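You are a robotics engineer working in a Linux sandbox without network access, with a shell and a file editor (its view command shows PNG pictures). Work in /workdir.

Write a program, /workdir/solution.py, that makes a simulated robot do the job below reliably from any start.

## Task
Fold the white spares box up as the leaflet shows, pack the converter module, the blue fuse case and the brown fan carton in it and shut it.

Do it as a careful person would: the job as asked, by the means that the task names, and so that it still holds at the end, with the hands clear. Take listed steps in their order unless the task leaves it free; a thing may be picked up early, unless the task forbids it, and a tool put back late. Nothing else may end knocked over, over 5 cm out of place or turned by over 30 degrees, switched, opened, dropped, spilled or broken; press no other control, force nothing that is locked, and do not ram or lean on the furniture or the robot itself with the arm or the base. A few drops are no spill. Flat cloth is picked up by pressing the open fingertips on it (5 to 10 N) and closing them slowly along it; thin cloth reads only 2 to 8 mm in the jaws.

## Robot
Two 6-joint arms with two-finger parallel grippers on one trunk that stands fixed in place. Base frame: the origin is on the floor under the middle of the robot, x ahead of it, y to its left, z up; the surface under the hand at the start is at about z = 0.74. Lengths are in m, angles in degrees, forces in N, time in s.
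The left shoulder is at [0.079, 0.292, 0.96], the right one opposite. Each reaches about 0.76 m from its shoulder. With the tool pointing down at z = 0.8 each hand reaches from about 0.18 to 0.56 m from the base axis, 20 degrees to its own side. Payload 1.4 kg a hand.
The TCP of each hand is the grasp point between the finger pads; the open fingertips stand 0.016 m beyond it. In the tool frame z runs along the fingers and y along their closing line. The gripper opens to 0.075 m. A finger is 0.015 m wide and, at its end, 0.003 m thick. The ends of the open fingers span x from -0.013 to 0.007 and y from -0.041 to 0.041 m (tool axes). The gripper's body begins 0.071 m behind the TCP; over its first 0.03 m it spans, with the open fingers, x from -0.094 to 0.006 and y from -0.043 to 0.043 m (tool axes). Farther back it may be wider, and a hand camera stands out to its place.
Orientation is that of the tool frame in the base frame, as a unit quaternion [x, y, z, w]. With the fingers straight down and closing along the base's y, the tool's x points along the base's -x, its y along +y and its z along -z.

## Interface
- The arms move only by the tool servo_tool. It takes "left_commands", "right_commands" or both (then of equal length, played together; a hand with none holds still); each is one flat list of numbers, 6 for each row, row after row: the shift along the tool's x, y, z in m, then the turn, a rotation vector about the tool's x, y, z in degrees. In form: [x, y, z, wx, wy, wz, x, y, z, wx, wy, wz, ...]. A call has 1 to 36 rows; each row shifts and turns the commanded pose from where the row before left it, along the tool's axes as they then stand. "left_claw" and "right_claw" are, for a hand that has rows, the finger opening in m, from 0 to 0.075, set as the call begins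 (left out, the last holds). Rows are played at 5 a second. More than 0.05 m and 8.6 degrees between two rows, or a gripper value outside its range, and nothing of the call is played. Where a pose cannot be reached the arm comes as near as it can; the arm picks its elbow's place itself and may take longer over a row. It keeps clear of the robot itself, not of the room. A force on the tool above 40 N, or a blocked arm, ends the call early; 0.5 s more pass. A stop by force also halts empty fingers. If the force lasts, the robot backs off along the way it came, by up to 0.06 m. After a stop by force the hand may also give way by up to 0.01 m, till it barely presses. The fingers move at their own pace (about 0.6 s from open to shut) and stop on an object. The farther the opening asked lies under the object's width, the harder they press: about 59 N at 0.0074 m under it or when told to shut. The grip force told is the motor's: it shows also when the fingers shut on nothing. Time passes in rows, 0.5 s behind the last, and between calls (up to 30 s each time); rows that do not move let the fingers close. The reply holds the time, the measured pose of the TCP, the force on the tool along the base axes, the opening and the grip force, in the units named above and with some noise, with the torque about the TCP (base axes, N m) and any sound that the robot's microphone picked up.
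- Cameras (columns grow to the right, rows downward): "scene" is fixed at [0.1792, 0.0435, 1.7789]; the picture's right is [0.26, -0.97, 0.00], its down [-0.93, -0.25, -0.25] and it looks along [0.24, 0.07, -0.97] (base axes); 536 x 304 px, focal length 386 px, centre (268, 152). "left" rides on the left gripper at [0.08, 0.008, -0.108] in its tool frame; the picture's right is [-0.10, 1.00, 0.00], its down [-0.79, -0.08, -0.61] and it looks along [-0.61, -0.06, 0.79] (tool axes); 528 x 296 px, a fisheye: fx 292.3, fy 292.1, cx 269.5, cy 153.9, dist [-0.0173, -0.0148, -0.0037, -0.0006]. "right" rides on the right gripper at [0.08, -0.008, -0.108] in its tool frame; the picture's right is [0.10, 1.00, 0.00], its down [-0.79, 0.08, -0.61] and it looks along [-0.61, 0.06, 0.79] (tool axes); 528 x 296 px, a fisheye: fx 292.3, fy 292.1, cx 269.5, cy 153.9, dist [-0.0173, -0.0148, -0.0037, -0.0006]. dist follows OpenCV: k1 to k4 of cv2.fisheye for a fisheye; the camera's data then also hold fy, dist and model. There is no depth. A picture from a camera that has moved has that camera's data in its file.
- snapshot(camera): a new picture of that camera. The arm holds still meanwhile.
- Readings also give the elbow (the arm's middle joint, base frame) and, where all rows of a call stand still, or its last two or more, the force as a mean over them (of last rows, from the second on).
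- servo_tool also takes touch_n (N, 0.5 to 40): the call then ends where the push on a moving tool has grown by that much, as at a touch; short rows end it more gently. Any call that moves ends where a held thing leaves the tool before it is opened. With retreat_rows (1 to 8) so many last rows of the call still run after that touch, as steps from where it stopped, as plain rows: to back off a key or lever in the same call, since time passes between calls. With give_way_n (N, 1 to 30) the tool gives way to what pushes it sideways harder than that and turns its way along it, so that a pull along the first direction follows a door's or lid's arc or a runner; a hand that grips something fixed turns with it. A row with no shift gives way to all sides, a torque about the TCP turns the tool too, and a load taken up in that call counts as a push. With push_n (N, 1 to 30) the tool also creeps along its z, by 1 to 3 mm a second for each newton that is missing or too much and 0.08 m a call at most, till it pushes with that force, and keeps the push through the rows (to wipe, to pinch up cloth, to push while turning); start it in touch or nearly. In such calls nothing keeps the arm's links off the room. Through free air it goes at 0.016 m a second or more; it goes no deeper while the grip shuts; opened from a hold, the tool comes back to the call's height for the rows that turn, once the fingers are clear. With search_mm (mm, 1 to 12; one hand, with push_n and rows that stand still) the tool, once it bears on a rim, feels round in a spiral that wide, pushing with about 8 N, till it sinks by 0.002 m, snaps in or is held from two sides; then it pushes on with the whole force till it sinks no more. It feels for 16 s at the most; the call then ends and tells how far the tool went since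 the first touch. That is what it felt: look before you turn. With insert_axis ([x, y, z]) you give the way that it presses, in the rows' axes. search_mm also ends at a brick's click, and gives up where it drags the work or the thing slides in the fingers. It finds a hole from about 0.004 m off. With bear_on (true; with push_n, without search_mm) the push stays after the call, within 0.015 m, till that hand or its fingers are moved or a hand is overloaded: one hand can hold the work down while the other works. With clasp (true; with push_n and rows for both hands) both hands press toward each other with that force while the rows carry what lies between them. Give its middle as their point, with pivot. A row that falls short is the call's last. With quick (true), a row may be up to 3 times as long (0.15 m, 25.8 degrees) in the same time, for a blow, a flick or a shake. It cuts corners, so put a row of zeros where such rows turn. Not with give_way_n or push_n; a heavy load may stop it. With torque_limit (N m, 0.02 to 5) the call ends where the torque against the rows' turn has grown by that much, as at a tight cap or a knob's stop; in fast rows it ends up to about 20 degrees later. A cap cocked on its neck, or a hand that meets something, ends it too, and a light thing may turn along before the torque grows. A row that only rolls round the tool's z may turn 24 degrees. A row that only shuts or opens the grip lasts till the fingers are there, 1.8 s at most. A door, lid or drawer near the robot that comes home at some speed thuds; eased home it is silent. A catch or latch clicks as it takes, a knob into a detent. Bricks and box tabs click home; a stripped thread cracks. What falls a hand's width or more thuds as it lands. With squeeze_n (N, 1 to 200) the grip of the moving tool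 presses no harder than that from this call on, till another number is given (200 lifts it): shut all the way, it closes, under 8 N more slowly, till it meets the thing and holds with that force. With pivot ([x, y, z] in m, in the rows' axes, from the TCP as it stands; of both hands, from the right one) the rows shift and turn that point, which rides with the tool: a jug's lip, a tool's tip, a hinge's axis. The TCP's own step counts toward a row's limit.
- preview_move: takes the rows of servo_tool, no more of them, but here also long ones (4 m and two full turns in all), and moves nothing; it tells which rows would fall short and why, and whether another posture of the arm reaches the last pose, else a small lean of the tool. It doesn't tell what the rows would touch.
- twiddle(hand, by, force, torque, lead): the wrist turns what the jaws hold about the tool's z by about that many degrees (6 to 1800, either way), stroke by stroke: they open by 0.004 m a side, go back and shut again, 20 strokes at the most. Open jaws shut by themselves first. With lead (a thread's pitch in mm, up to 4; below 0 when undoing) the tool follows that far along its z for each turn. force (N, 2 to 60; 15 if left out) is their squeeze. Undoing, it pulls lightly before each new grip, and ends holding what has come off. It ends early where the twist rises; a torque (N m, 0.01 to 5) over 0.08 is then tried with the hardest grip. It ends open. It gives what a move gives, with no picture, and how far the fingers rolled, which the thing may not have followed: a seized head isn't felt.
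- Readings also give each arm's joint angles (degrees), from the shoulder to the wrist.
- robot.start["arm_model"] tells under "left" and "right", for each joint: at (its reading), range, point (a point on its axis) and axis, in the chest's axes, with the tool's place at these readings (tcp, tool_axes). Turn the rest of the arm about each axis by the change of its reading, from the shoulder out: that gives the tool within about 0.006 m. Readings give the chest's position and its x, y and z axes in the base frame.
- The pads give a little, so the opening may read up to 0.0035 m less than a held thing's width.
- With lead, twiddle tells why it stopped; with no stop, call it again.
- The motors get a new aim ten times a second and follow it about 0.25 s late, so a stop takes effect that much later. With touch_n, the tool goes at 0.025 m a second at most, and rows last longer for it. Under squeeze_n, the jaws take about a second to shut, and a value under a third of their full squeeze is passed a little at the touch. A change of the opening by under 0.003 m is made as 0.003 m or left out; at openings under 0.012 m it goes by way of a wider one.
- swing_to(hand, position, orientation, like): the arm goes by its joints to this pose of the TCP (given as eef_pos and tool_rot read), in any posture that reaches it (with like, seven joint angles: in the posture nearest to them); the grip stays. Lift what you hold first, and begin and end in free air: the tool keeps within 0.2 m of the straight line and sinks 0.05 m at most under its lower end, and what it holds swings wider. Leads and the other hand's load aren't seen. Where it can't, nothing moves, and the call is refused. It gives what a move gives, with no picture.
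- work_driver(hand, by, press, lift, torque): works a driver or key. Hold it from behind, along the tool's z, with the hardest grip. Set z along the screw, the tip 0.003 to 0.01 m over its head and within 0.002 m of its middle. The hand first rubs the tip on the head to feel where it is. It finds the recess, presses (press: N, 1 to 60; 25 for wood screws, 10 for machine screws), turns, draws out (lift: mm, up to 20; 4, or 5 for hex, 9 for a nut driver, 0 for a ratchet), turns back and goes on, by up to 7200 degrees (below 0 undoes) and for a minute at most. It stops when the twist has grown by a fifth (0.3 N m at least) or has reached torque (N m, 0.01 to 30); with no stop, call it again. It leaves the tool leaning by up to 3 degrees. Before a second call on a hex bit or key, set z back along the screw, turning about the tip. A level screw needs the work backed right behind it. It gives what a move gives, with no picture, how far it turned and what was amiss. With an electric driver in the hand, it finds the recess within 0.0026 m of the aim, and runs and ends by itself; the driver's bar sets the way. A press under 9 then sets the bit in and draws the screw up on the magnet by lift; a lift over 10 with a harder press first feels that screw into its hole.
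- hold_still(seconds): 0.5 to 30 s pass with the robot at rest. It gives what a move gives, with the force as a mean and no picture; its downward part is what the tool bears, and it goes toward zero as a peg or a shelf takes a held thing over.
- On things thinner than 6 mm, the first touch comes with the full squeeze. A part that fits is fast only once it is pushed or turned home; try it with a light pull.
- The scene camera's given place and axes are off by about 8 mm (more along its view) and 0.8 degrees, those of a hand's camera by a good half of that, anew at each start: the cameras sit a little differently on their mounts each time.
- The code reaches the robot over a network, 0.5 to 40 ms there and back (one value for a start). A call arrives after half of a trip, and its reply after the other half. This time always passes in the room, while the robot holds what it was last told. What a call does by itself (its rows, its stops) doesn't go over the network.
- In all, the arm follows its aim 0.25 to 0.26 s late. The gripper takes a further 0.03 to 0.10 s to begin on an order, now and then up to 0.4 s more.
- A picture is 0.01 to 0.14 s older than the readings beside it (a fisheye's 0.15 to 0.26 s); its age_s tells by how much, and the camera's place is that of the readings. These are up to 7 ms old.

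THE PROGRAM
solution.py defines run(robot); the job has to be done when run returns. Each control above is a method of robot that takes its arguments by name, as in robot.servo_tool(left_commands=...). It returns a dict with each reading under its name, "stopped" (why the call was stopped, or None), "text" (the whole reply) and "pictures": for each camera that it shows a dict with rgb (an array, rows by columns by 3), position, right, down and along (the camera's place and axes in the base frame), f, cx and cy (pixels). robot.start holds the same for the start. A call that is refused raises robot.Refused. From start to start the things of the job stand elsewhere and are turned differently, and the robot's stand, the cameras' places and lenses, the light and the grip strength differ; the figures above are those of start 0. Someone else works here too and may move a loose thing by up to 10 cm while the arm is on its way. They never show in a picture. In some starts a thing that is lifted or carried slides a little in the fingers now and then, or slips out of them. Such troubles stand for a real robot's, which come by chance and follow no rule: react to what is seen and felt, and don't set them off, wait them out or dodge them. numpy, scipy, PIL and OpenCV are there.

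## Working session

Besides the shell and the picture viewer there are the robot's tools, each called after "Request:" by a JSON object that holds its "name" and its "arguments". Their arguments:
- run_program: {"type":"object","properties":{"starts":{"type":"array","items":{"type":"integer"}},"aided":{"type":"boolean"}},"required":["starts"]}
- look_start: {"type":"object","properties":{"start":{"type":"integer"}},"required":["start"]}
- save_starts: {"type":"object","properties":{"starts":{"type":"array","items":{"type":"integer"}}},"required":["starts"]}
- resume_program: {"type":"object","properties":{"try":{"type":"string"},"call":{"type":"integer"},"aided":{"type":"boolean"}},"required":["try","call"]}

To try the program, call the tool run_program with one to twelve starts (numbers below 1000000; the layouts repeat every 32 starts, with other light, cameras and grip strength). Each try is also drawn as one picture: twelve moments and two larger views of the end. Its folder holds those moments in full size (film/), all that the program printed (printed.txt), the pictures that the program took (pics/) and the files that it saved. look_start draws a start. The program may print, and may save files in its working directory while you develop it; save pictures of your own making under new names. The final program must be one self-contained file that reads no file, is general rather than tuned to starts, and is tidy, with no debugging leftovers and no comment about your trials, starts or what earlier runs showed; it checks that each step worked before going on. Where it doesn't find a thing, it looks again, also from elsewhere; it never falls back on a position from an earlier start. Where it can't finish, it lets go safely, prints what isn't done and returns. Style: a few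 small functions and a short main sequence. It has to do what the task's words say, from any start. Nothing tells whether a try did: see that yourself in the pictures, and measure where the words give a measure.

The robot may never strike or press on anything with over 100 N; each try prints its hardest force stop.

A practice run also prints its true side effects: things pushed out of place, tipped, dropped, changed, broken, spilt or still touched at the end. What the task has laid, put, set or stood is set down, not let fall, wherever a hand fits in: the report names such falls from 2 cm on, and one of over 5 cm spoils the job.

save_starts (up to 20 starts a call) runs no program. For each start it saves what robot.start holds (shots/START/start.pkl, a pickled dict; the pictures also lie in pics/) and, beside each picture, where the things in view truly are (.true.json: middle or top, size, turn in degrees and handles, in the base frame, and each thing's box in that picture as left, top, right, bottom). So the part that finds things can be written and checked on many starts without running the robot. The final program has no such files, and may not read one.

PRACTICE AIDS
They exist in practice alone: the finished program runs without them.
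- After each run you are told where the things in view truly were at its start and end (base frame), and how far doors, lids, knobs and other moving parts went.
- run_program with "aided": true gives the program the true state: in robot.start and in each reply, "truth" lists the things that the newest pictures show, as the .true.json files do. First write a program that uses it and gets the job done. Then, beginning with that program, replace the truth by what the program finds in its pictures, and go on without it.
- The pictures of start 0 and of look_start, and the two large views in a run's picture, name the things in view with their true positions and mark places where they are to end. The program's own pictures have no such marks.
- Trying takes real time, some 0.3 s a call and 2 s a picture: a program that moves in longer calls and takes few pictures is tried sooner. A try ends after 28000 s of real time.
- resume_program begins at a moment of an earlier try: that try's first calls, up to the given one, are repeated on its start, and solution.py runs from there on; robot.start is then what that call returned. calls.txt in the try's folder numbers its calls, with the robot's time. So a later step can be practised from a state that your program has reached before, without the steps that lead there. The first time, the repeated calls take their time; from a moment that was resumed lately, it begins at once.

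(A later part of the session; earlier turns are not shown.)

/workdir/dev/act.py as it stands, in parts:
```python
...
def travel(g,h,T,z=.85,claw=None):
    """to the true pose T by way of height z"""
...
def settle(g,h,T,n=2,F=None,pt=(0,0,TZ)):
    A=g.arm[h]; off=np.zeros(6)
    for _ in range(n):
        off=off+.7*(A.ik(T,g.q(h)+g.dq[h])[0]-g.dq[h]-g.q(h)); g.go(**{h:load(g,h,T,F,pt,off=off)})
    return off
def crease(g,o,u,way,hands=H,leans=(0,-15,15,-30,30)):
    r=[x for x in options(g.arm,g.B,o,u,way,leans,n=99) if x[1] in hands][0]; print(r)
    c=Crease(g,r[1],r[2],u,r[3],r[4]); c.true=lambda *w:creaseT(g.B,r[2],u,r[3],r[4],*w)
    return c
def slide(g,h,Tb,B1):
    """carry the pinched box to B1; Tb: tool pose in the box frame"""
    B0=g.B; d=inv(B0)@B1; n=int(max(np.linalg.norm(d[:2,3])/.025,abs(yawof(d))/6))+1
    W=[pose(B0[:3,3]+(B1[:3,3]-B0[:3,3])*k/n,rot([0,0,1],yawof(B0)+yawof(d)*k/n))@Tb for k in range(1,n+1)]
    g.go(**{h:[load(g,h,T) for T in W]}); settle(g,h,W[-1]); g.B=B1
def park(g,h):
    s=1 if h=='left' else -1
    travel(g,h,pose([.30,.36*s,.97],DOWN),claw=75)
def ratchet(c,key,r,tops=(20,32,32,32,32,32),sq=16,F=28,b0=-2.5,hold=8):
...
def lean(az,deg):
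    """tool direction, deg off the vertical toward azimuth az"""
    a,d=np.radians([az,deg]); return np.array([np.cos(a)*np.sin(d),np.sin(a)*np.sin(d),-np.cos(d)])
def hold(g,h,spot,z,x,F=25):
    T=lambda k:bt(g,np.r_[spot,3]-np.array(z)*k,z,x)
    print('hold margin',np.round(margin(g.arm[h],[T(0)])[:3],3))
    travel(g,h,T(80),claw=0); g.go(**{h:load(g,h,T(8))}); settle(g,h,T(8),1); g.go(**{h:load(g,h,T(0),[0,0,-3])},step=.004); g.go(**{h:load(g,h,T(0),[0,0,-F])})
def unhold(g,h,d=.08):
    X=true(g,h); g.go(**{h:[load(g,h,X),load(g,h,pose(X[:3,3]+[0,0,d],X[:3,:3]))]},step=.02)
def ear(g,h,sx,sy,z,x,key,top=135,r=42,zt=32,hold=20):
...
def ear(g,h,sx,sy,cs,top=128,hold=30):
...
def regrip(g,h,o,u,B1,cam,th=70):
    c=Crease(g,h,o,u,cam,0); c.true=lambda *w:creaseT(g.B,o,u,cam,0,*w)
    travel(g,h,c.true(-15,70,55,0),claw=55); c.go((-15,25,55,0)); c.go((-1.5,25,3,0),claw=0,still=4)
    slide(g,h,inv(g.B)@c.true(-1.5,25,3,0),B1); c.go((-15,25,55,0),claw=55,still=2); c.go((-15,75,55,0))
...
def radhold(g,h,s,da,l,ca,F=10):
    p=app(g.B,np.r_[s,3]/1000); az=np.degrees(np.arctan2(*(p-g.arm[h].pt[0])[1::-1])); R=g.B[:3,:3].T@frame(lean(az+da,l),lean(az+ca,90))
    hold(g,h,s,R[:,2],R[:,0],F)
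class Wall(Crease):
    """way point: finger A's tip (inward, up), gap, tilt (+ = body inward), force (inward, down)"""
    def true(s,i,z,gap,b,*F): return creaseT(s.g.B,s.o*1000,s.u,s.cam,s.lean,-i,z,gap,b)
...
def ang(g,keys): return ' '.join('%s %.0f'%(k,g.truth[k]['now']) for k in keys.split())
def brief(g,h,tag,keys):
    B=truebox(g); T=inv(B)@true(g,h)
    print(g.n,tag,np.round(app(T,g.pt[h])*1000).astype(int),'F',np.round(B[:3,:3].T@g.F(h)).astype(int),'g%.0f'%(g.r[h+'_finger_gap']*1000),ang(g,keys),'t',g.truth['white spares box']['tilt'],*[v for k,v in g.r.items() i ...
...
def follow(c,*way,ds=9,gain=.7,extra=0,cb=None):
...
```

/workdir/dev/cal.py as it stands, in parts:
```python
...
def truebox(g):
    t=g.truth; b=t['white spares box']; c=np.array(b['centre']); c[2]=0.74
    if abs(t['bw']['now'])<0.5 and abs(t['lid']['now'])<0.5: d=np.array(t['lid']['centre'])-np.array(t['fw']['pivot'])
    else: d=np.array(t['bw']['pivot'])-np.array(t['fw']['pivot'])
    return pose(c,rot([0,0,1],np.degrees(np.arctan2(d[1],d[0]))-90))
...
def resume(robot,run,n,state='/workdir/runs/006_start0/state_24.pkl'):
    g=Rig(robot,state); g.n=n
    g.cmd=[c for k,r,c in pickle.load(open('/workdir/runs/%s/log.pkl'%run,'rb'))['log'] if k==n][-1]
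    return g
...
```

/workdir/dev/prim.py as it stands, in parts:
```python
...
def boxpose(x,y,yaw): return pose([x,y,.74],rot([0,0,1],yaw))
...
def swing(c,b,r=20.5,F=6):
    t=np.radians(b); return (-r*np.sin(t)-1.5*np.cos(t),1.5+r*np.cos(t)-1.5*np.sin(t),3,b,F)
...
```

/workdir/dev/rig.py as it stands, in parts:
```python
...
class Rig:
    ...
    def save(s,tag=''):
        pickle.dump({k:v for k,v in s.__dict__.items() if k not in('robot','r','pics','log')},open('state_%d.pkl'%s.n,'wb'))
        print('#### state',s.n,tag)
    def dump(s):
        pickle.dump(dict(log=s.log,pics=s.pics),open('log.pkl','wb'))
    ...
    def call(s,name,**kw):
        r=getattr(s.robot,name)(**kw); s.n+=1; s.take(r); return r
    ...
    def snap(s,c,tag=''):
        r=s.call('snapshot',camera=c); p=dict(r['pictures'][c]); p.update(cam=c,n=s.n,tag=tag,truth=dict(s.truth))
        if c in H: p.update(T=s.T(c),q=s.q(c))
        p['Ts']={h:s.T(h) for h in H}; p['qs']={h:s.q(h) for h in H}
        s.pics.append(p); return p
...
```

View /workdir/v/m.png

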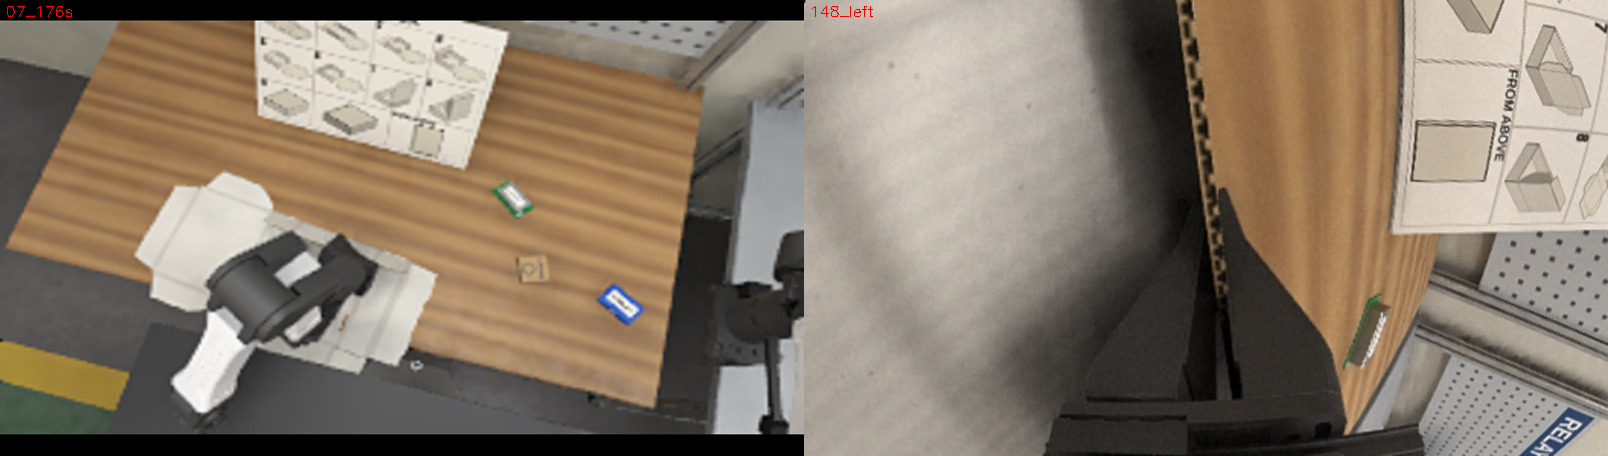

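```bash
cd /workdir; cat >> dev/act.py <<'E'
def hinge_torque(c):
    g=c.g; h=c.h; B=truebox(g); ax=B[:3,:3]@np.cross(c.u,[0,0,1]); p=app(B,c.o)
    return -float(ax@(np.array(g.r[h+'_ft_torque'])+np.cross(true(g,h)[:3,3]-p,g.F(h))))
E
cat > solution.py <<'E'
import sys; sys.path.insert(0,'/workdir/dev')
from act import *
def run(robot):
    g=resume(robot,'029_start0',241)
    try: main(g)
    finally: g.dump()
def test(g,c,key,bs):
    c.go((-1.5,25,3,0,0),claw=0,still=4)
    for b in bs:
        c.go(swing(c,b,23.5,4),still=1); print(b,g.truth[key]['now'],'tau %.2f'%hinge_torque(c),np.round(g.F(c.h)),c.gap(),g.q(c.h).round())
    g.call('hold_still',seconds=30); print('held',g.truth[key]['now'],'tau %.2f'%hinge_torque(c)); g.snap(c.h)
    c.go(*[swing(c,b,23.5,0) for b in bs[::-1]],swing(c,0,23.5,0)); c.go((-20,25,55,0),claw=55,still=2); c.go((-20,75,55,0)); print('rest',g.truth[key]['now'])
def main(g):
    g.B=truebox(g)
    c=crease(g,[(-101.5,0,0)],(-1,0,0),[(-12,3,70,0),(-8,3,50,20),(-45,3,45,40)])
    c.go((-10,3,11,0,0)); c.go((-10,22,24,0,0),claw=24,still=2,squeeze_n=200); g.B=truebox(g)
    c.go((-1.5,25,3,0,0),claw=0,still=4); g.B=truebox(g)
    slide(g,'left',inv(g.B)@c.true(-1.5,25,3,0),boxpose(.40,.15,35)); c.go((-20,25,55,0),claw=55,still=2); c.go((-20,75,55,0)); g.B=truebox(g)
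    c=crease(g,[(-101.5,d,0) for d in(-40,0,40)],(-1,0,0),[(-12,25,70,0),(-20,12,3,58)],['left'])
    travel(g,c.h,c.true(-10,75,55,0)); c.go((-10,25,55,0))
    test(g,c,'sL',(15,25,35,45,55)); g.B=truebox(g); g.save()
    c=crease(g,[(101.5,d,0) for d in(-40,0,40)],(1,0,0),[(-12,25,70,0),(-20,12,3,58)],['left'])
    travel(g,c.h,c.true(-10,75,55,0)); c.go((-10,25,55,0))
    test(g,c,'sR',(15,25,35,45,55)); g.save()
E
```

```text
(no output)
```

Request:
{"name": "resume_program", "arguments": {"try": "029_start0", "call": 241, "aided": true}}

```text
start 0: the program ran to its end; ended at 537 s after 38 calls; force stops 1, the hardest at 40 N; side effects: none; picture: runs/038_start0/film.png
truly, at the start (base frame, m): white spares box middle [0.415, 0.133, 0.741], turned -5.0 degrees; converter module middle [0.571, -0.081, 0.749], turned -130.0 degrees; white spares box inside top [0.415, 0.135, 0.743], turned -5.0 degrees; blue fuse case middle [0.406, -0.308, 0.749], turned -120.0 degrees; brown fan carton middle [0.434, -0.145, 0.749], turned 18.0 degrees; white spares box left side middle [0.287, 0.144, 0.741], turned to 0.0 degrees (shut 90.0, open 0.0); white spares box back wall middle [0.424, 0.241, 0.741], turned to -0.0 degrees (shut 90.0, open 0.0); white spares box left back ear middle [0.297, 0.251, 0.741], turned to 0.0 degrees (shut 90.0, open 0.0); white spares box front wall middle [0.406, 0.025, 0.741], turned to -0.0 degrees (shut 90.0, open 0.0); white spares box left front ear middle [0.278, 0.037, 0.741], turned to -0.0 degrees (shut 90.0, open 0.0); white spares box wall top middle [0.403, -0.005, 0.741], turned to -0.0 degrees (shut 90.0, open 0.0); white spares box right side middle [0.543, 0.122, 0.741], turned to 0.0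 degrees (shut 90.0, open 0.0); white spares box lid middle [0.433, 0.344, 0.741], turned to 0.0 degrees (shut 90.0, open 0.0); white spares box left lid wing middle [0.317, 0.357, 0.741], turned to 0.0 degrees (shut 90.0, open 0.0); white spares box right back ear middle [0.552, 0.229, 0.741], turned to 0.0 degrees (shut 90.0, open 0.0); white spares box inner wall middle [0.4, -0.034, 0.741], turned to -0.0 degrees (shut 90.0, open 0.0)
truly, at the end (base frame, m): white spares box middle [0.419, 0.15, 0.742], turned 32.0 degrees; converter module middle [0.571, -0.081, 0.749], turned -130.0 degrees; white spares box inside top [0.418, 0.152, 0.743], turned 32.0 degrees; blue fuse case middle [0.406, -0.308, 0.749], turned -120.0 degrees; brown fan carton middle [0.434, -0.145, 0.749], turned 18.0 degrees; white spares box right side middle [0.507, 0.206, 0.768], turned to 85.1 degrees (shut 90.0, open 0.0); white spares box right back ear middle [0.45, 0.297, 0.768], turned to -1.1 degrees (shut 90.0, open 0.0); white spares box right front ear middle [0.565, 0.115, 0.768], turned to -1.0 degrees (shut 90.0, open 0.0); white spares box back wall middle [0.361, 0.242, 0.742], turned to -0.1 degrees (shut 90.0, open 0.0); white spares box front wall middle [0.477, 0.059, 0.742], turned to 0.0 degrees (shut 90.0, open 0.0); white spares box right lid wing middle [0.404, 0.394, 0.742], turned to 0.9 degrees (shut 90.0, open 0.0); white spares box wall top middle [0.493, 0.033, 0.742], turned to 0.0 degrees (shut 90.0, open 0.0); leaflet middle [0.723, 0.229, 0.873], turned -90.0 degrees; white spares box left side middle [0.332, 0.095, 0.768], turned to 84.6 degrees (shut 90.0, open 0.0); white spares box lid middle [0.306, 0.329, 0.741], turned to 0.0 degrees (shut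 90.0, open 0.0); white spares box left back ear middle [0.274, 0.185, 0.768], turned to -1.0 degrees (shut 90.0, open 0.0)
truly, parts that move: white spares box left side turns from 90 (shut) to 0 (open) degrees: 0 at the start, 0 to 142.4 on the way, 84.6 at the end; white spares box back wall turns from 90 (shut) to 0 (open) degrees: -0 at the start, -0.3 to 1.7 on the way, -0.1 at the end; white spares box left back ear turns from 90 (shut) to 0 (open) degrees: 0 at the start, -13.5 to 0.2 on the way, -1 at the end; white spares box front wall turns from 90 (shut) to 0 (open) degrees: -0 at the start, -0 to 0.5 on the way, 0 at the end; white spares box left front ear turns from 90 (shut) to 0 (open) degrees: -0 at the start, -13.3 to 0.3 on the way, -1 at the end; white spares box wall top turns from 90 (shut) to 0 (open) degrees: -0 at the start, -0.1 to -0 on the way, 0 at the end; white spares box right side turns from 90 (shut) to 0 (open) degrees: 0 at the start, 0 to 142.6 on the way, 85.1 at the end; white spares box lid turns from 90 (shut) to 0 (open) degrees: 0 at the start, -0.3 to 2.9 on the way, 0 at the end
(np.float64(21.4), 'left', (-101.5, 0, 0), [0, 1, 0], -15, 24, 49, 66, [17, 56, 80, 64, 52, -48])
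(19.0, 'left', (-101.5, -40, 0), [0, 1, 0], -30, 26, 12, 63, [12, 60, 85, 47, 28, -32])
15 103.5 tau 0.10 [-2.  3. 10.] 1.9 [ 28.  27. 121.   4.  66. -19.]
25 113.2 tau 0.16 [0. 1. 8.] 1.9 [ 23.  32. 115.  10.  56. -20.]
35 123.0 tau 0.12 [1. 2. 8.] 1.9 [ 19.  38. 108.  17.  47. -23.]
45 134.0 tau 0.16 [0. 1. 5.] 1.9 [ 16.  46. 100.  27.  38. -27.]
55 140.4 tau 0.52 [3. 1. 6.] 2.2 [ 14.  55.  89.  40.  31. -33.]
held 142.4 tau 0.37
rest 85.0
#### state 264 
(25.0, 'left', (101.5, 40, 0), [0, 1, 0], 0, 32, 18, 123, [33, 47, 122, -22, 141, -41])
15 104.2 tau 0.10 [ 1. -1.  4.] 1.9 [ 19.  43.  94.  31. 102. -42.]
25 114.2 tau 0.17 [ 1. -1.  6.] 1.9 [ 23.  40. 104.  19. 110. -41.]
35 124.0 tau 0.09 [-1. -1.  5.] 1.9 [ 26.  39. 112.   7. 119. -40.]
45 133.8 tau 0.18 [-0. -1.  5.] 1.9 [ 30.  40. 118.  -5. 128. -40.]
55 140.9 tau 0.69 [-1. -2.  7.] 2.2 [ 33.  43. 122. -17. 136. -41.]
held 142.6 tau 0.45
rest 85.1
#### state 279
```

```bash
cd /workdir
cat >> dev/act.py <<'E'
K='fw wt iw sL sR efL efR'
def four_ears(g):
    park(g,'right'); radhold(g,'right',(0,-172),0,30,90); g.B=truebox(g)
    for e in[(1,1,1),(1,-1,1),(-1,1,-1)]: ear(g,'left',*e)
    unhold(g,'right'); g.B=truebox(g); radhold(g,'right',(75,-175),50,35,135); g.B=truebox(g)
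    ear(g,'left',-1,-1,-1); unhold(g,'right'); park(g,'right'); g.snap('scene'); g.B=truebox(g)
def inner_up(g,B1):
    c=crease(g,[(-25,-134.5,0)],(0,-1,0),[(-12,3,70,0),(-8,3,50,25),(-8,3,45,50)],['left'],(0,))
    travel(g,c.h,c.true(-12,70,75,0),claw=75); g.snap(c.h)
    ratchet(c,'wt iw',58.8,tops=(30,40,40,40,40,40),hold=30,b0=-4)
    g.B=truebox(g); c=Wall(g,'left',(-25,-134.5,0),(0,-1,0),(-1,0,0))
    c.go((18,3,18,0)); c.go((12,3,40,0),claw=40,still=2,squeeze_n=200); c.go((10,25,40,0)); g.B=truebox(g); c.go((-3,25,3,0),claw=0,still=4); g.B=truebox(g)
    slide(g,'left',inv(g.B)@c.true(-3,25,3,0),B1); c.go((5,25,50,0),claw=50,still=2); c.go((5,90,50,0)); g.B=truebox(g)
def front_up(g,h='right'):
    c=Wall(g,h,(-10,-81.5,0),(0,-1,0),(-1,0,0),-20)
    def P(a,p):
        r=np.radians; return (-53*np.cos(r(a))-33*np.cos(r(p))-2*np.sin(r(p)),1.5+53*np.sin(r(a))+32*np.sin(r(p)),3,p-90)
    travel(g,h,c.true(-75,85,50,-25),claw=50); c.go((-52,38,50,-25)); c.off=settle(g,h,c.true(-52,38,50,-25),1)
    c.go(P(0,65),claw=0,still=4); brief(g,h,'pinch',K); c.w=P(0,65)
    follow(c,*[P(a,65+a*.4) for a in(20,40,55,70)]); brief(g,h,'up',K)
    g.call('hold_still',seconds=30); c.off=0; c.go(P(50,75)); c.go((-25,80,50,-15),claw=50,still=2); c.go((-40,125,75,-15),claw=75); c.go((-100,125,75,-15),(-100,70,75,-15)); g.B=truebox(g); brief(g,h,'free',K); g.snap(h)
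E
cat > solution.py <<'E'
import sys; sys.path.insert(0,'/workdir/dev')
from act import *
def run(robot):
    g=resume(robot,'038_start0',279)
    try: main(g)
    finally: g.dump()
def main(g):
    g.snap('scene'); g.B=truebox(g); h='right'
    regrip(g,'left',(-101.5,0,0),(-1,0,0),boxpose(.39,.27,0),(0,1,0)); g.snap('scene'); g.B=truebox(g)
    four_ears(g); g.save()
    inner_up(g,boxpose(.40,.14,0))
    hold(g,'left',(-10,35),lean(-90,15),(-1,0,0),25); g.snap('scene'); g.B=truebox(g); print(ang(g,K)); g.save()
    front_up(g); g.save()
    c=Wall(g,h,(-10,-81.5,0),(0,-1,0),(-1,0,0),-20); cb=lambda w:brief(g,h,w[:2],K)
    follow(c,(-80,56,75,-18),(-52,56,75,-18),(-20,68,75,-18),(5,74,75,-18),(20,68,75,-18),(30,54,75,-20),cb=cb)
    g.snap(h); g.save()
    follow(c,(32,50,37,-20),(32,38,36,-18),(24,26,28,-12),(14,17,17,-6),(7,14,10,0),cb=cb)
    c.go((7,14,10,0),claw=0,still=3); brief(g,h,'shut',K); g.snap(h); g.save()
E
sed -i 's/    print(o); g.call(.hold_still.,seconds=hold); m=g.truth\[key\]/    g.call("hold_still",seconds=hold); m=g.truth[key]/' dev/act.py
```

```text
(no output)
```

Request:
{"name": "resume_program", "arguments": {"try": "038_start0", "call": 279, "aided": true}}

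```text
start 0: the program ran to its end; ended at 1025 s after 202 calls; force stops 0; side effects: sp box is still touched; picture: runs/039_start0/film.png
truly, at the start (base frame, m): white spares box middle [0.415, 0.133, 0.741], turned -5.0 degrees; converter module middle [0.571, -0.081, 0.749], turned -130.0 degrees; white spares box inside top [0.415, 0.135, 0.743], turned -5.0 degrees; blue fuse case middle [0.406, -0.308, 0.749], turned -120.0 degrees; brown fan carton middle [0.434, -0.145, 0.749], turned 18.0 degrees; white spares box left side middle [0.287, 0.144, 0.741], turned to 0.0 degrees (shut 90.0, open 0.0); white spares box back wall middle [0.424, 0.241, 0.741], turned to -0.0 degrees (shut 90.0, open 0.0); white spares box left back ear middle [0.297, 0.251, 0.741], turned to 0.0 degrees (shut 90.0, open 0.0); white spares box front wall middle [0.406, 0.025, 0.741], turned to -0.0 degrees (shut 90.0, open 0.0); white spares box left front ear middle [0.278, 0.037, 0.741], turned to -0.0 degrees (shut 90.0, open 0.0); white spares box wall top middle [0.403, -0.005, 0.741], turned to -0.0 degrees (shut 90.0, open 0.0); white spares box right side middle [0.543, 0.122, 0.741], turned to 0.0 degrees (shut 90.0, open 0.0); white spares box lid middle [0.433, 0.344, 0.741], turned to 0.0 degrees (shut 90.0, open 0.0); white spares box left lid wing middle [0.317, 0.357, 0.741], turned to 0.0 degrees (shut 90.0, open 0.0); white spares box right back ear middle [0.552, 0.229, 0.741], turned to 0.0 degrees (shut 90.0, open 0.0); white spares box inner wall middle [0.4, -0.034, 0.741], turned to -0.0 degrees (shut 90.0, open 0.0)
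truly, at the end (base frame, m): white spares box middle [0.399, 0.149, 0.741], turned 0.0 degrees; converter module middle [0.571, -0.081, 0.749], turned -130.0 degrees; white spares box inside top [0.399, 0.151, 0.743], turned 0.0 degrees; blue fuse case middle [0.406, -0.308, 0.749], turned -120.0 degrees; brown fan carton middle [0.434, -0.145, 0.749], turned 18.0 degrees; white spares box front wall middle [0.399, 0.044, 0.755], turned to 29.2 degrees (shut 90.0, open 0.0); white spares box wall top middle [0.399, 0.018, 0.769], turned to 6.0 degrees (shut 90.0, open 0.0); white spares box inner wall middle [0.399, 0.019, 0.797], turned to 61.7 degrees (shut 90.0, open 0.0); white spares box back wall middle [0.399, 0.257, 0.742], turned to 0.2 degrees (shut 90.0, open 0.0); white spares box left front ear middle [0.319, 0.064, 0.774], turned to 76.3 degrees (shut 90.0, open 0.0); white spares box left back ear middle [0.319, 0.235, 0.773], turned to 74.5 degrees (shut 90.0, open 0.0); white spares box right back ear middle [0.48, 0.237, 0.774], turned to 71.5 degrees (shut 90.0, open 0.0); white spares box left side middle [0.292, 0.149, 0.767], turned to 77.4 degrees (shut 90.0, open 0.0); white spares box right side middle [0.507, 0.149, 0.767], turned to 75.6 degrees (shut 90.0, open 0.0); white spares box lid middle [0.399, 0.36, 0.742], turned to -0.2 degrees (shut 90.0, open 0.0); white spares box left lid wing middle [0.281, 0.364, 0.742], turned to 0.2 degrees (shut 90.0, open 0.0)
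truly, parts that move: white spares box left side turns from 90 (shut) to 0 (open) degrees: 0 at the start, 0 to 142.4 on the way, 77.4 at the end; white spares box back wall turns from 90 (shut) to 0 (open) degrees: -0 at the start, -1.3 to 1 on the way, 0.2 at the end; white spares box left back ear turns from 90 (shut) to 0 (open) degrees: 0 at the start, -13.5 to 127.2 on the way, 74.5 at the end; white spares box front wall turns from 90 (shut) to 0 (open) degrees: -0 at the start, -1.8 to 60 on the way, 29.2 at the end; white spares box left front ear turns from 90 (shut) to 0 (open) degrees: -0 at the start, -13.3 to 128.3 on the way, 76.3 at the end; white spares box wall top turns from 90 (shut) to 0 (open) degrees: -0 at the start, -0.1 to 20.4 on the way, 6 at the end; white spares box right side turns from 90 (shut) to 0 (open) degrees: 0 at the start, 0 to 142.6 on the way, 75.6 at the end; white spares box lid turns from 90 (shut) to 0 (open) degrees: 0 at the start, -0.2 to 0.2 on the way, -0.2 at the end
0.1  | box [-4. -0.] 1.6 t0 | sL=84.8 bw=-0.2 ebL=-0.9 efL=-0.9 sR=78.2 ebR=72.6 wR=0.8 efR=-0.9
efR margin [15.094  0.105  0.213]
[329] max 128 | l tip[ 67.8 -57.9  83.5] F[ 0.4 -0.3 -1.3] g30.1  | box [-2. -0.] 1.8 t0 | sL=84.7 ebL=-0.8 efL=-0.8 sR=83.5 ebR=72.6 wR=0.8 efR=76.1
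ebL margin [40.363  0.112  0.048]
[344] max 127 | l tip[-80.4 112.   84.3] F[-1.   0.1 -1.6] g30.1  | box [0. 0.] 0.6 t0 | sL=84.5 ebL=75.6 efL=-0.8 sR=83.5 wL=0.2 ebR=72.5 efR=76.1
hold margin [39.975  0.04   0.207]
efL margin [42.368  0.112  0.048]
[367] max 128 | l tip[-76.5 -59.8  84.7] F[-0.5  0.4 -1.5] g30.1  | box [5. 3.] -0.8 t0 | sL=85.1 ebL=75.5 fw=-1.1 efL=76.3 wt=0.3 sR=83.5 ebR=72.5 iw=0.6 efR=76.0
#### state 372 
(25.0, 'left', (-25, -134.5, 0), [-1, 0, 0], 0, 38, 38, 103, [5, 43, 113, 19, 40, 6])
387 squeezed 1.3 10.3 67 top (39.3, 35.6, 52) rest 11.8
398 squeezed 11.9 1.4 63 top (58.4, 57.1, 50) rest 29.1
409 squeezed 29.3 0.6 57 top (99.6, 127.7, 3) rest 80.0
pinched 90.9
hold margin [57.07   0.07   0.122]
fw 1 wt 7 iw 73 sL 85 sR 84 efL 75 efR 65
#### state 432 
437 pinch [  -4 -152   31] F [ 0 -1  1] g2 fw -0 wt 4 iw 61 sL 85 sR 84 efL 75 efR 65 t 0
446 up [  -8 -106   85] F [-7 -7 -3] g2 fw 59 wt 4 iw 32 sL 79 sR 75 efL 81 efR 79 t 0
451 free [  -3 -184   74] F [0 0 1] g75 fw 32 wt 4 iw 49 sL 79 sR 75 efL 76 efR 76 t 0
#### state 452 
453 [-80.  56.] [  -3 -167   59] F [0 0 1] g75 fw 32 wt 4 iw 49 sL 79 sR 75 efL 76 efR 76 t 0
457 [-52.  56.] [  -4 -134   58] F [-1 -2  0] g75 fw 32 wt 5 iw 54 sL 79 sR 75 efL 76 efR 76 t 0
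461 [-20.  68.] [  -4 -104   69] F [-2 -2  0] g75 fw 50 wt 8 iw 71 sL 78 sR 75 efL 78 efR 76 t 0
464 [ 5. 74.] [ -4 -75  77] F [-1 -2  1] g75 fw 51 wt 10 iw 87 sL 77 sR 75 efL 77 efR 76 t 0
466 [20. 68.] [ -5 -60  70] F [-3 -2  0] g75 fw 32 wt 7 iw 64 sL 77 sR 75 efL 76 efR 76 t 0
468 [30. 54.] [ -3 -62  56] F [ 1 -2  4] g75 fw 21 wt 7 iw 68 sL 77 sR 75 efL 76 efR 76 t 0
#### state 469 
472 [32. 50.] [ -4 -84  40] F [ -2 -16   7] g38 fw 20 wt 15 iw 109 sL 77 sR 75 efL 77 efR 77 t 0
474 [32. 38.] [ -8 -13  55] F [ 0 -2  0] g37 fw 33 wt 6 iw 66 sL 77 sR 76 efL 76 efR 76 t 0
476 [24. 26.] [ -3 -57  30] F [-1 -2  0] g28 fw 30 wt 6 iw 62 sL 77 sR 76 efL 76 efR 76 t 0
478 [14. 17.] [ -4 -69  19] F [-1  0 -1] g17 fw 29 wt 6 iw 62 sL 77 sR 76 efL 76 efR 76 t 0
479 [ 7. 14.] [ -5 -76  16] F [ 0 -2  0] g10 fw 29 wt 6 iw 62 sL 77 sR 76 efL 76 efR 76 t 0
480 shut [ -4 -76  16] F [-1 -1  0] g0 fw 29 wt 6 iw 62 sL 77 sR 76 efL 76 efR 76 t 0
#### state 481
```

```bash
cd /workdir; ls dev; wc -l dev/*.py
```

```text
__pycache__
act.py
base.py
bundle.py
cal.py
colfit.py
colfit2.py
colfit3.py
kin1.py
maps.py
mont.py
ortho.py
plan.py
prim.py
rig.py
scan.py
show.py
stiff.py
t2.py
tips.py
  152 dev/act.py
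   47 dev/base.py
   64 dev/bundle.py
  107 dev/cal.py
   14 dev/colfit.py
   32 dev/colfit2.py
   22 dev/colfit3.py
   27 dev/kin1.py
   15 dev/maps.py
   12 dev/mont.py
    7 dev/ortho.py
   42 dev/plan.py
   65 dev/prim.py
   86 dev/rig.py
   36 dev/scan.py
    9 dev/show.py
   11 dev/stiff.py
   20 dev/t2.py
   29 dev/tips.py
  797 total
```

```bash
cd /workdir; cat dev/base.py dev/rig.py
```

```text
import time, pickle
import numpy as np, cv2
from scipy.spatial.transform import Rotation as Rot
np.set_printoptions(precision=4, suppress=True, linewidth=170)

def unit(v):
    v = np.asarray(v, float); return v / np.linalg.norm(v)
def rot(axis, deg):
    return Rot.from_rotvec(unit(axis) * np.radians(deg)).as_matrix()
def pose(p, R):
    T = np.eye(4); T[:3, :3] = R; T[:3, 3] = p; return T
def inv(T):
    return pose(-T[:3, :3].T @ T[:3, 3], T[:3, :3].T)
def frame(z, x):
    z = unit(z); x = np.asarray(x, float); x = unit(x - z * (x @ z))
    return np.column_stack([x, np.cross(z, x), z])
def angle(Ra, Rb):
    return np.degrees(np.linalg.norm(Rot.from_matrix(Ra.T @ Rb).as_rotvec()))
DOWN = np.diag([-1., 1, -1])

class Arm:
    def __init__(s, m, chest):
        k = [0, 1, 3, 4, 5, 6]
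        s.at = np.array(m['at'])[k]; s.rng = np.array(m['range'])[k]
        s.pt = np.array(m['point'])[k] + chest; s.ax = np.array([unit(np.array(m['axis'])[i]) for i in k])
        s.T0 = pose(np.array(m['tcp']) + chest, Rot.from_matrix(np.array(m['tool_axes']).T).as_matrix())
    def chain(s, q):
        T = np.eye(4); pts = []; axs = []
        Rs = Rot.from_rotvec(s.ax * np.radians(np.asarray(q) - s.at)[:, None]).as_matrix()
        for R, p, a in zip(Rs, s.pt, s.ax):
            pts.append(T[:3, :3] @ p + T[:3, 3]); axs.append(T[:3, :3] @ a)
            T = T @ pose(p - R @ p, R)
        return T @ s.T0, np.array(pts), np.array(axs)
    def fk(s, q): return s.chain(q)[0]
    def jac(s, q):
        T, pts, axs = s.chain(q)
        return T, np.vstack([np.cross(axs, T[:3, 3] - pts).T, axs.T])
    def ik(s, T, q=None, n=40):
        q = np.array(s.at if q is None else q, float); W = np.array([1, 1, 1, .2, .2, .2])
        for _ in range(n):
            F, J = s.jac(q)
            e = np.r_[T[:3, 3] - F[:3, 3], Rot.from_matrix(T[:3, :3] @ F[:3, :3].T).as_rotvec()] * W
            if np.linalg.norm(e) < 1e-4: break
            J = J * W[:, None]
            d = np.degrees(np.linalg.solve(J.T @ J + 1e-4 * np.eye(6), J.T @ e))
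            q = np.clip(q + d * min(1, 25 / np.abs(d).max()), s.rng[:, 0], s.rng[:, 1])
        return q, np.linalg.norm(e)
from base import *
SHORT={'white spares box left side':'sL','white spares box right side':'sR','white spares box left front ear':'efL','white spares box right front ear':'efR',
'white spares box left back ear':'ebL','white spares box right back ear':'ebR','white spares box front wall':'fw','white spares box wall top':'wt','white spares box inner wall':'iw',
'white spares box back wall':'bw','white spares box lid':'lid','white spares box left lid wing':'wL','white spares box right lid wing':'wR','white spares box lid flap':'fl'}
H=('left','right')
def rays(pic, uv):
    uv=np.atleast_2d(np.asarray(uv,float))
    x=(uv[:,0]-pic['cx'])/pic['f']; y=(uv[:,1]-pic['cy'])/pic.get('fy',pic['f'])
    if pic.get('model')=='fisheye':
        k=pic['dist']; rd=np.hypot(x,y)+1e-12; t=rd.copy()
        for _ in range(8): t=rd/(1+k[0]*t**2+k[1]*t**4+k[2]*t**6+k[3]*t**8)
        return np.c_[x/rd*np.sin(t),y/rd*np.sin(t),np.cos(t)]
    d=np.c_[x,y,np.ones_like(x)]; return d/np.linalg.norm(d,axis=1,keepdims=True)
def campose(pic):
    return pose(pic['position'],Rot.from_matrix(np.column_stack([pic['right'],pic['down'],pic['along']])).as_matrix())
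def project(pic, C, P):
    X=(np.atleast_2d(P)-C[:3,3])@C[:3,:3]
    if pic.get('model')=='fisheye':
        k=pic['dist']; r=np.hypot(X[:,0],X[:,1])+1e-12; t=np.minimum(np.arctan2(r,X[:,2]),1.45)
        s=t*(1+k[0]*t**2+k[1]*t**4+k[2]*t**6+k[3]*t**8)/r
    else: s=1/np.maximum(X[:,2],1e-3)
    return np.c_[X[:,0]*s*pic['f']+pic['cx'],X[:,1]*s*pic.get('fy',pic['f'])+pic['cy']]
def onplane(pic,C,uv,z):
    d=rays(pic,uv)@C[:3,:3].T
    return C[:3,3]+d*((z-C[2,3])/d[:,2])[:,None]

class Rig:
    def __init__(s, robot, state=None):
        s.robot=robot; s.r=robot.start; s.n=0; s.log=[]; s.pics=[]; s.truth={}
        if state:
            s.__dict__.update(pickle.load(open(state,'rb'))); s.r=robot.start
        else:
            s.arm={h:Arm(robot.start['arm_model'][h],np.array(robot.start['chest position'])) for h in H}
            s.cmd={h:s.T(h) for h in H}
        s.take(s.r)
    def save(s,tag=''):
        pickle.dump({k:v for k,v in s.__dict__.items() if k not in('robot','r','pics','log')},open('state_%d.pkl'%s.n,'wb'))
        print('#### state',s.n,tag)
    def dump(s):
        pickle.dump(dict(log=s.log,pics=s.pics),open('log.pkl','wb'))
    def take(s,r):
        if 'clock' in r: s.r=r
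        for t in r.get('truth') or []: s.truth[SHORT.get(t['name'],t['name'])]=t
        s.log.append((s.n,{k:v for k,v in r.items() if k not in('pictures','text')},{h:s.cmd[h].copy() for h in H}))
    def call(s,name,**kw):
        r=getattr(s.robot,name)(**kw); s.n+=1; s.take(r); return r
    def T(s,h): return pose(s.r[h+'_eef_pos'],Rot.from_quat(s.r[h+'_tool_rot']).as_matrix())
    def q(s,h): return np.array(s.r[h+'_joint angles'])[[0,1,3,4,5,6]]
    def F(s,h): return np.array(s.r.get(h+'_mean force',s.r[h+'_force']))
    def snap(s,c,tag=''):
        r=s.call('snapshot',camera=c); p=dict(r['pictures'][c]); p.update(cam=c,n=s.n,tag=tag,truth=dict(s.truth))
        if c in H: p.update(T=s.T(c),q=s.q(c))
        p['Ts']={h:s.T(h) for h in H}; p['qs']={h:s.q(h) for h in H}
        s.pics.append(p); return p
    def angles(s):
        now={t['name'] for t in s.log[-1][1].get('truth') or []}
        return ' '.join('%s=%.1f'%(k,t['now']) for k,t in s.truth.items() if 'now' in t and abs(t['now'])>0.15 and t['name'] in now)
    def go(s,left=None,right=None,step=0.03,turn=7,still=0,**kw):
        ways={h:([w] if isinstance(w,np.ndarray) else list(w)) for h,w in zip(H,(left,right)) if w is not None}
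        L=max(len(w) for w in ways.values())
        rows={h:[] for h in ways}; cur={h:s.cmd[h] for h in ways}; ps={h:[] for h in ways}
        for i in range(L):
            tg={h:w[min(i,len(w)-1)] for h,w in ways.items()}
            n=max(1,max(int(np.ceil(max(np.linalg.norm(tg[h][:3,3]-cur[h][:3,3])/step,angle(tg[h][:3,:3],cur[h][:3,:3])/turn)-1e-6)) for h in ways))
            for h in ways:
                A=cur[h]; v=Rot.from_matrix(A[:3,:3].T@tg[h][:3,:3]).as_rotvec()
                for k in range(1,n+1):
                    B=pose(A[:3,3]+(tg[h][:3,3]-A[:3,3])*k/n,A[:3,:3]@Rot.from_rotvec(v*k/n).as_matrix())
                    D=inv(cur[h])@B; rows[h].append(np.r_[D[:3,3],np.degrees(Rot.from_matrix(D[:3,:3]).as_rotvec())]); cur[h]=B; ps[h].append(B)
        for h in ways: rows[h]+=[np.zeros(6)]*still; ps[h]+=[ps[h][-1]]*still
        N=len(next(iter(rows.values())))
        for a in range(0,N,36):
            for h in ways: s.cmd[h]=ps[h][min(a+36,N)-1]
            r=s.call('servo_tool',**{h+'_commands':[float(x) for x in np.ravel(rows[h][a:a+36])] for h in ways},**kw)
            short=[k[:5]+': '+v for k,v in r.items() if 'out of reach' in k]
            if r['stopped'] or short:
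                print('STOP',(r['stopped'] or '')[:90],short)
                if short and getattr(s,'strict',True): raise RuntimeError('short')
                for h in ways: s.cmd[h]=s.T(h)
                break
        return r
    def say(s,tag,hs=H):
        o='[%d] %s '%(s.n,tag)
        for h in hs:
            T=s.T(h); o+='| %s p%s e%s a%.1f F%s g%.1f '%(h[0],np.round(T[:3,3]*1000,1),np.round((T[:3,3]-s.cmd[h][:3,3])*1000,1),angle(T[:3,:3],s.cmd[h][:3,:3]),np.round(s.F(h),1),s.r[h+'_finger_gap']*1000)
        print(o,'|',s.angles())
```

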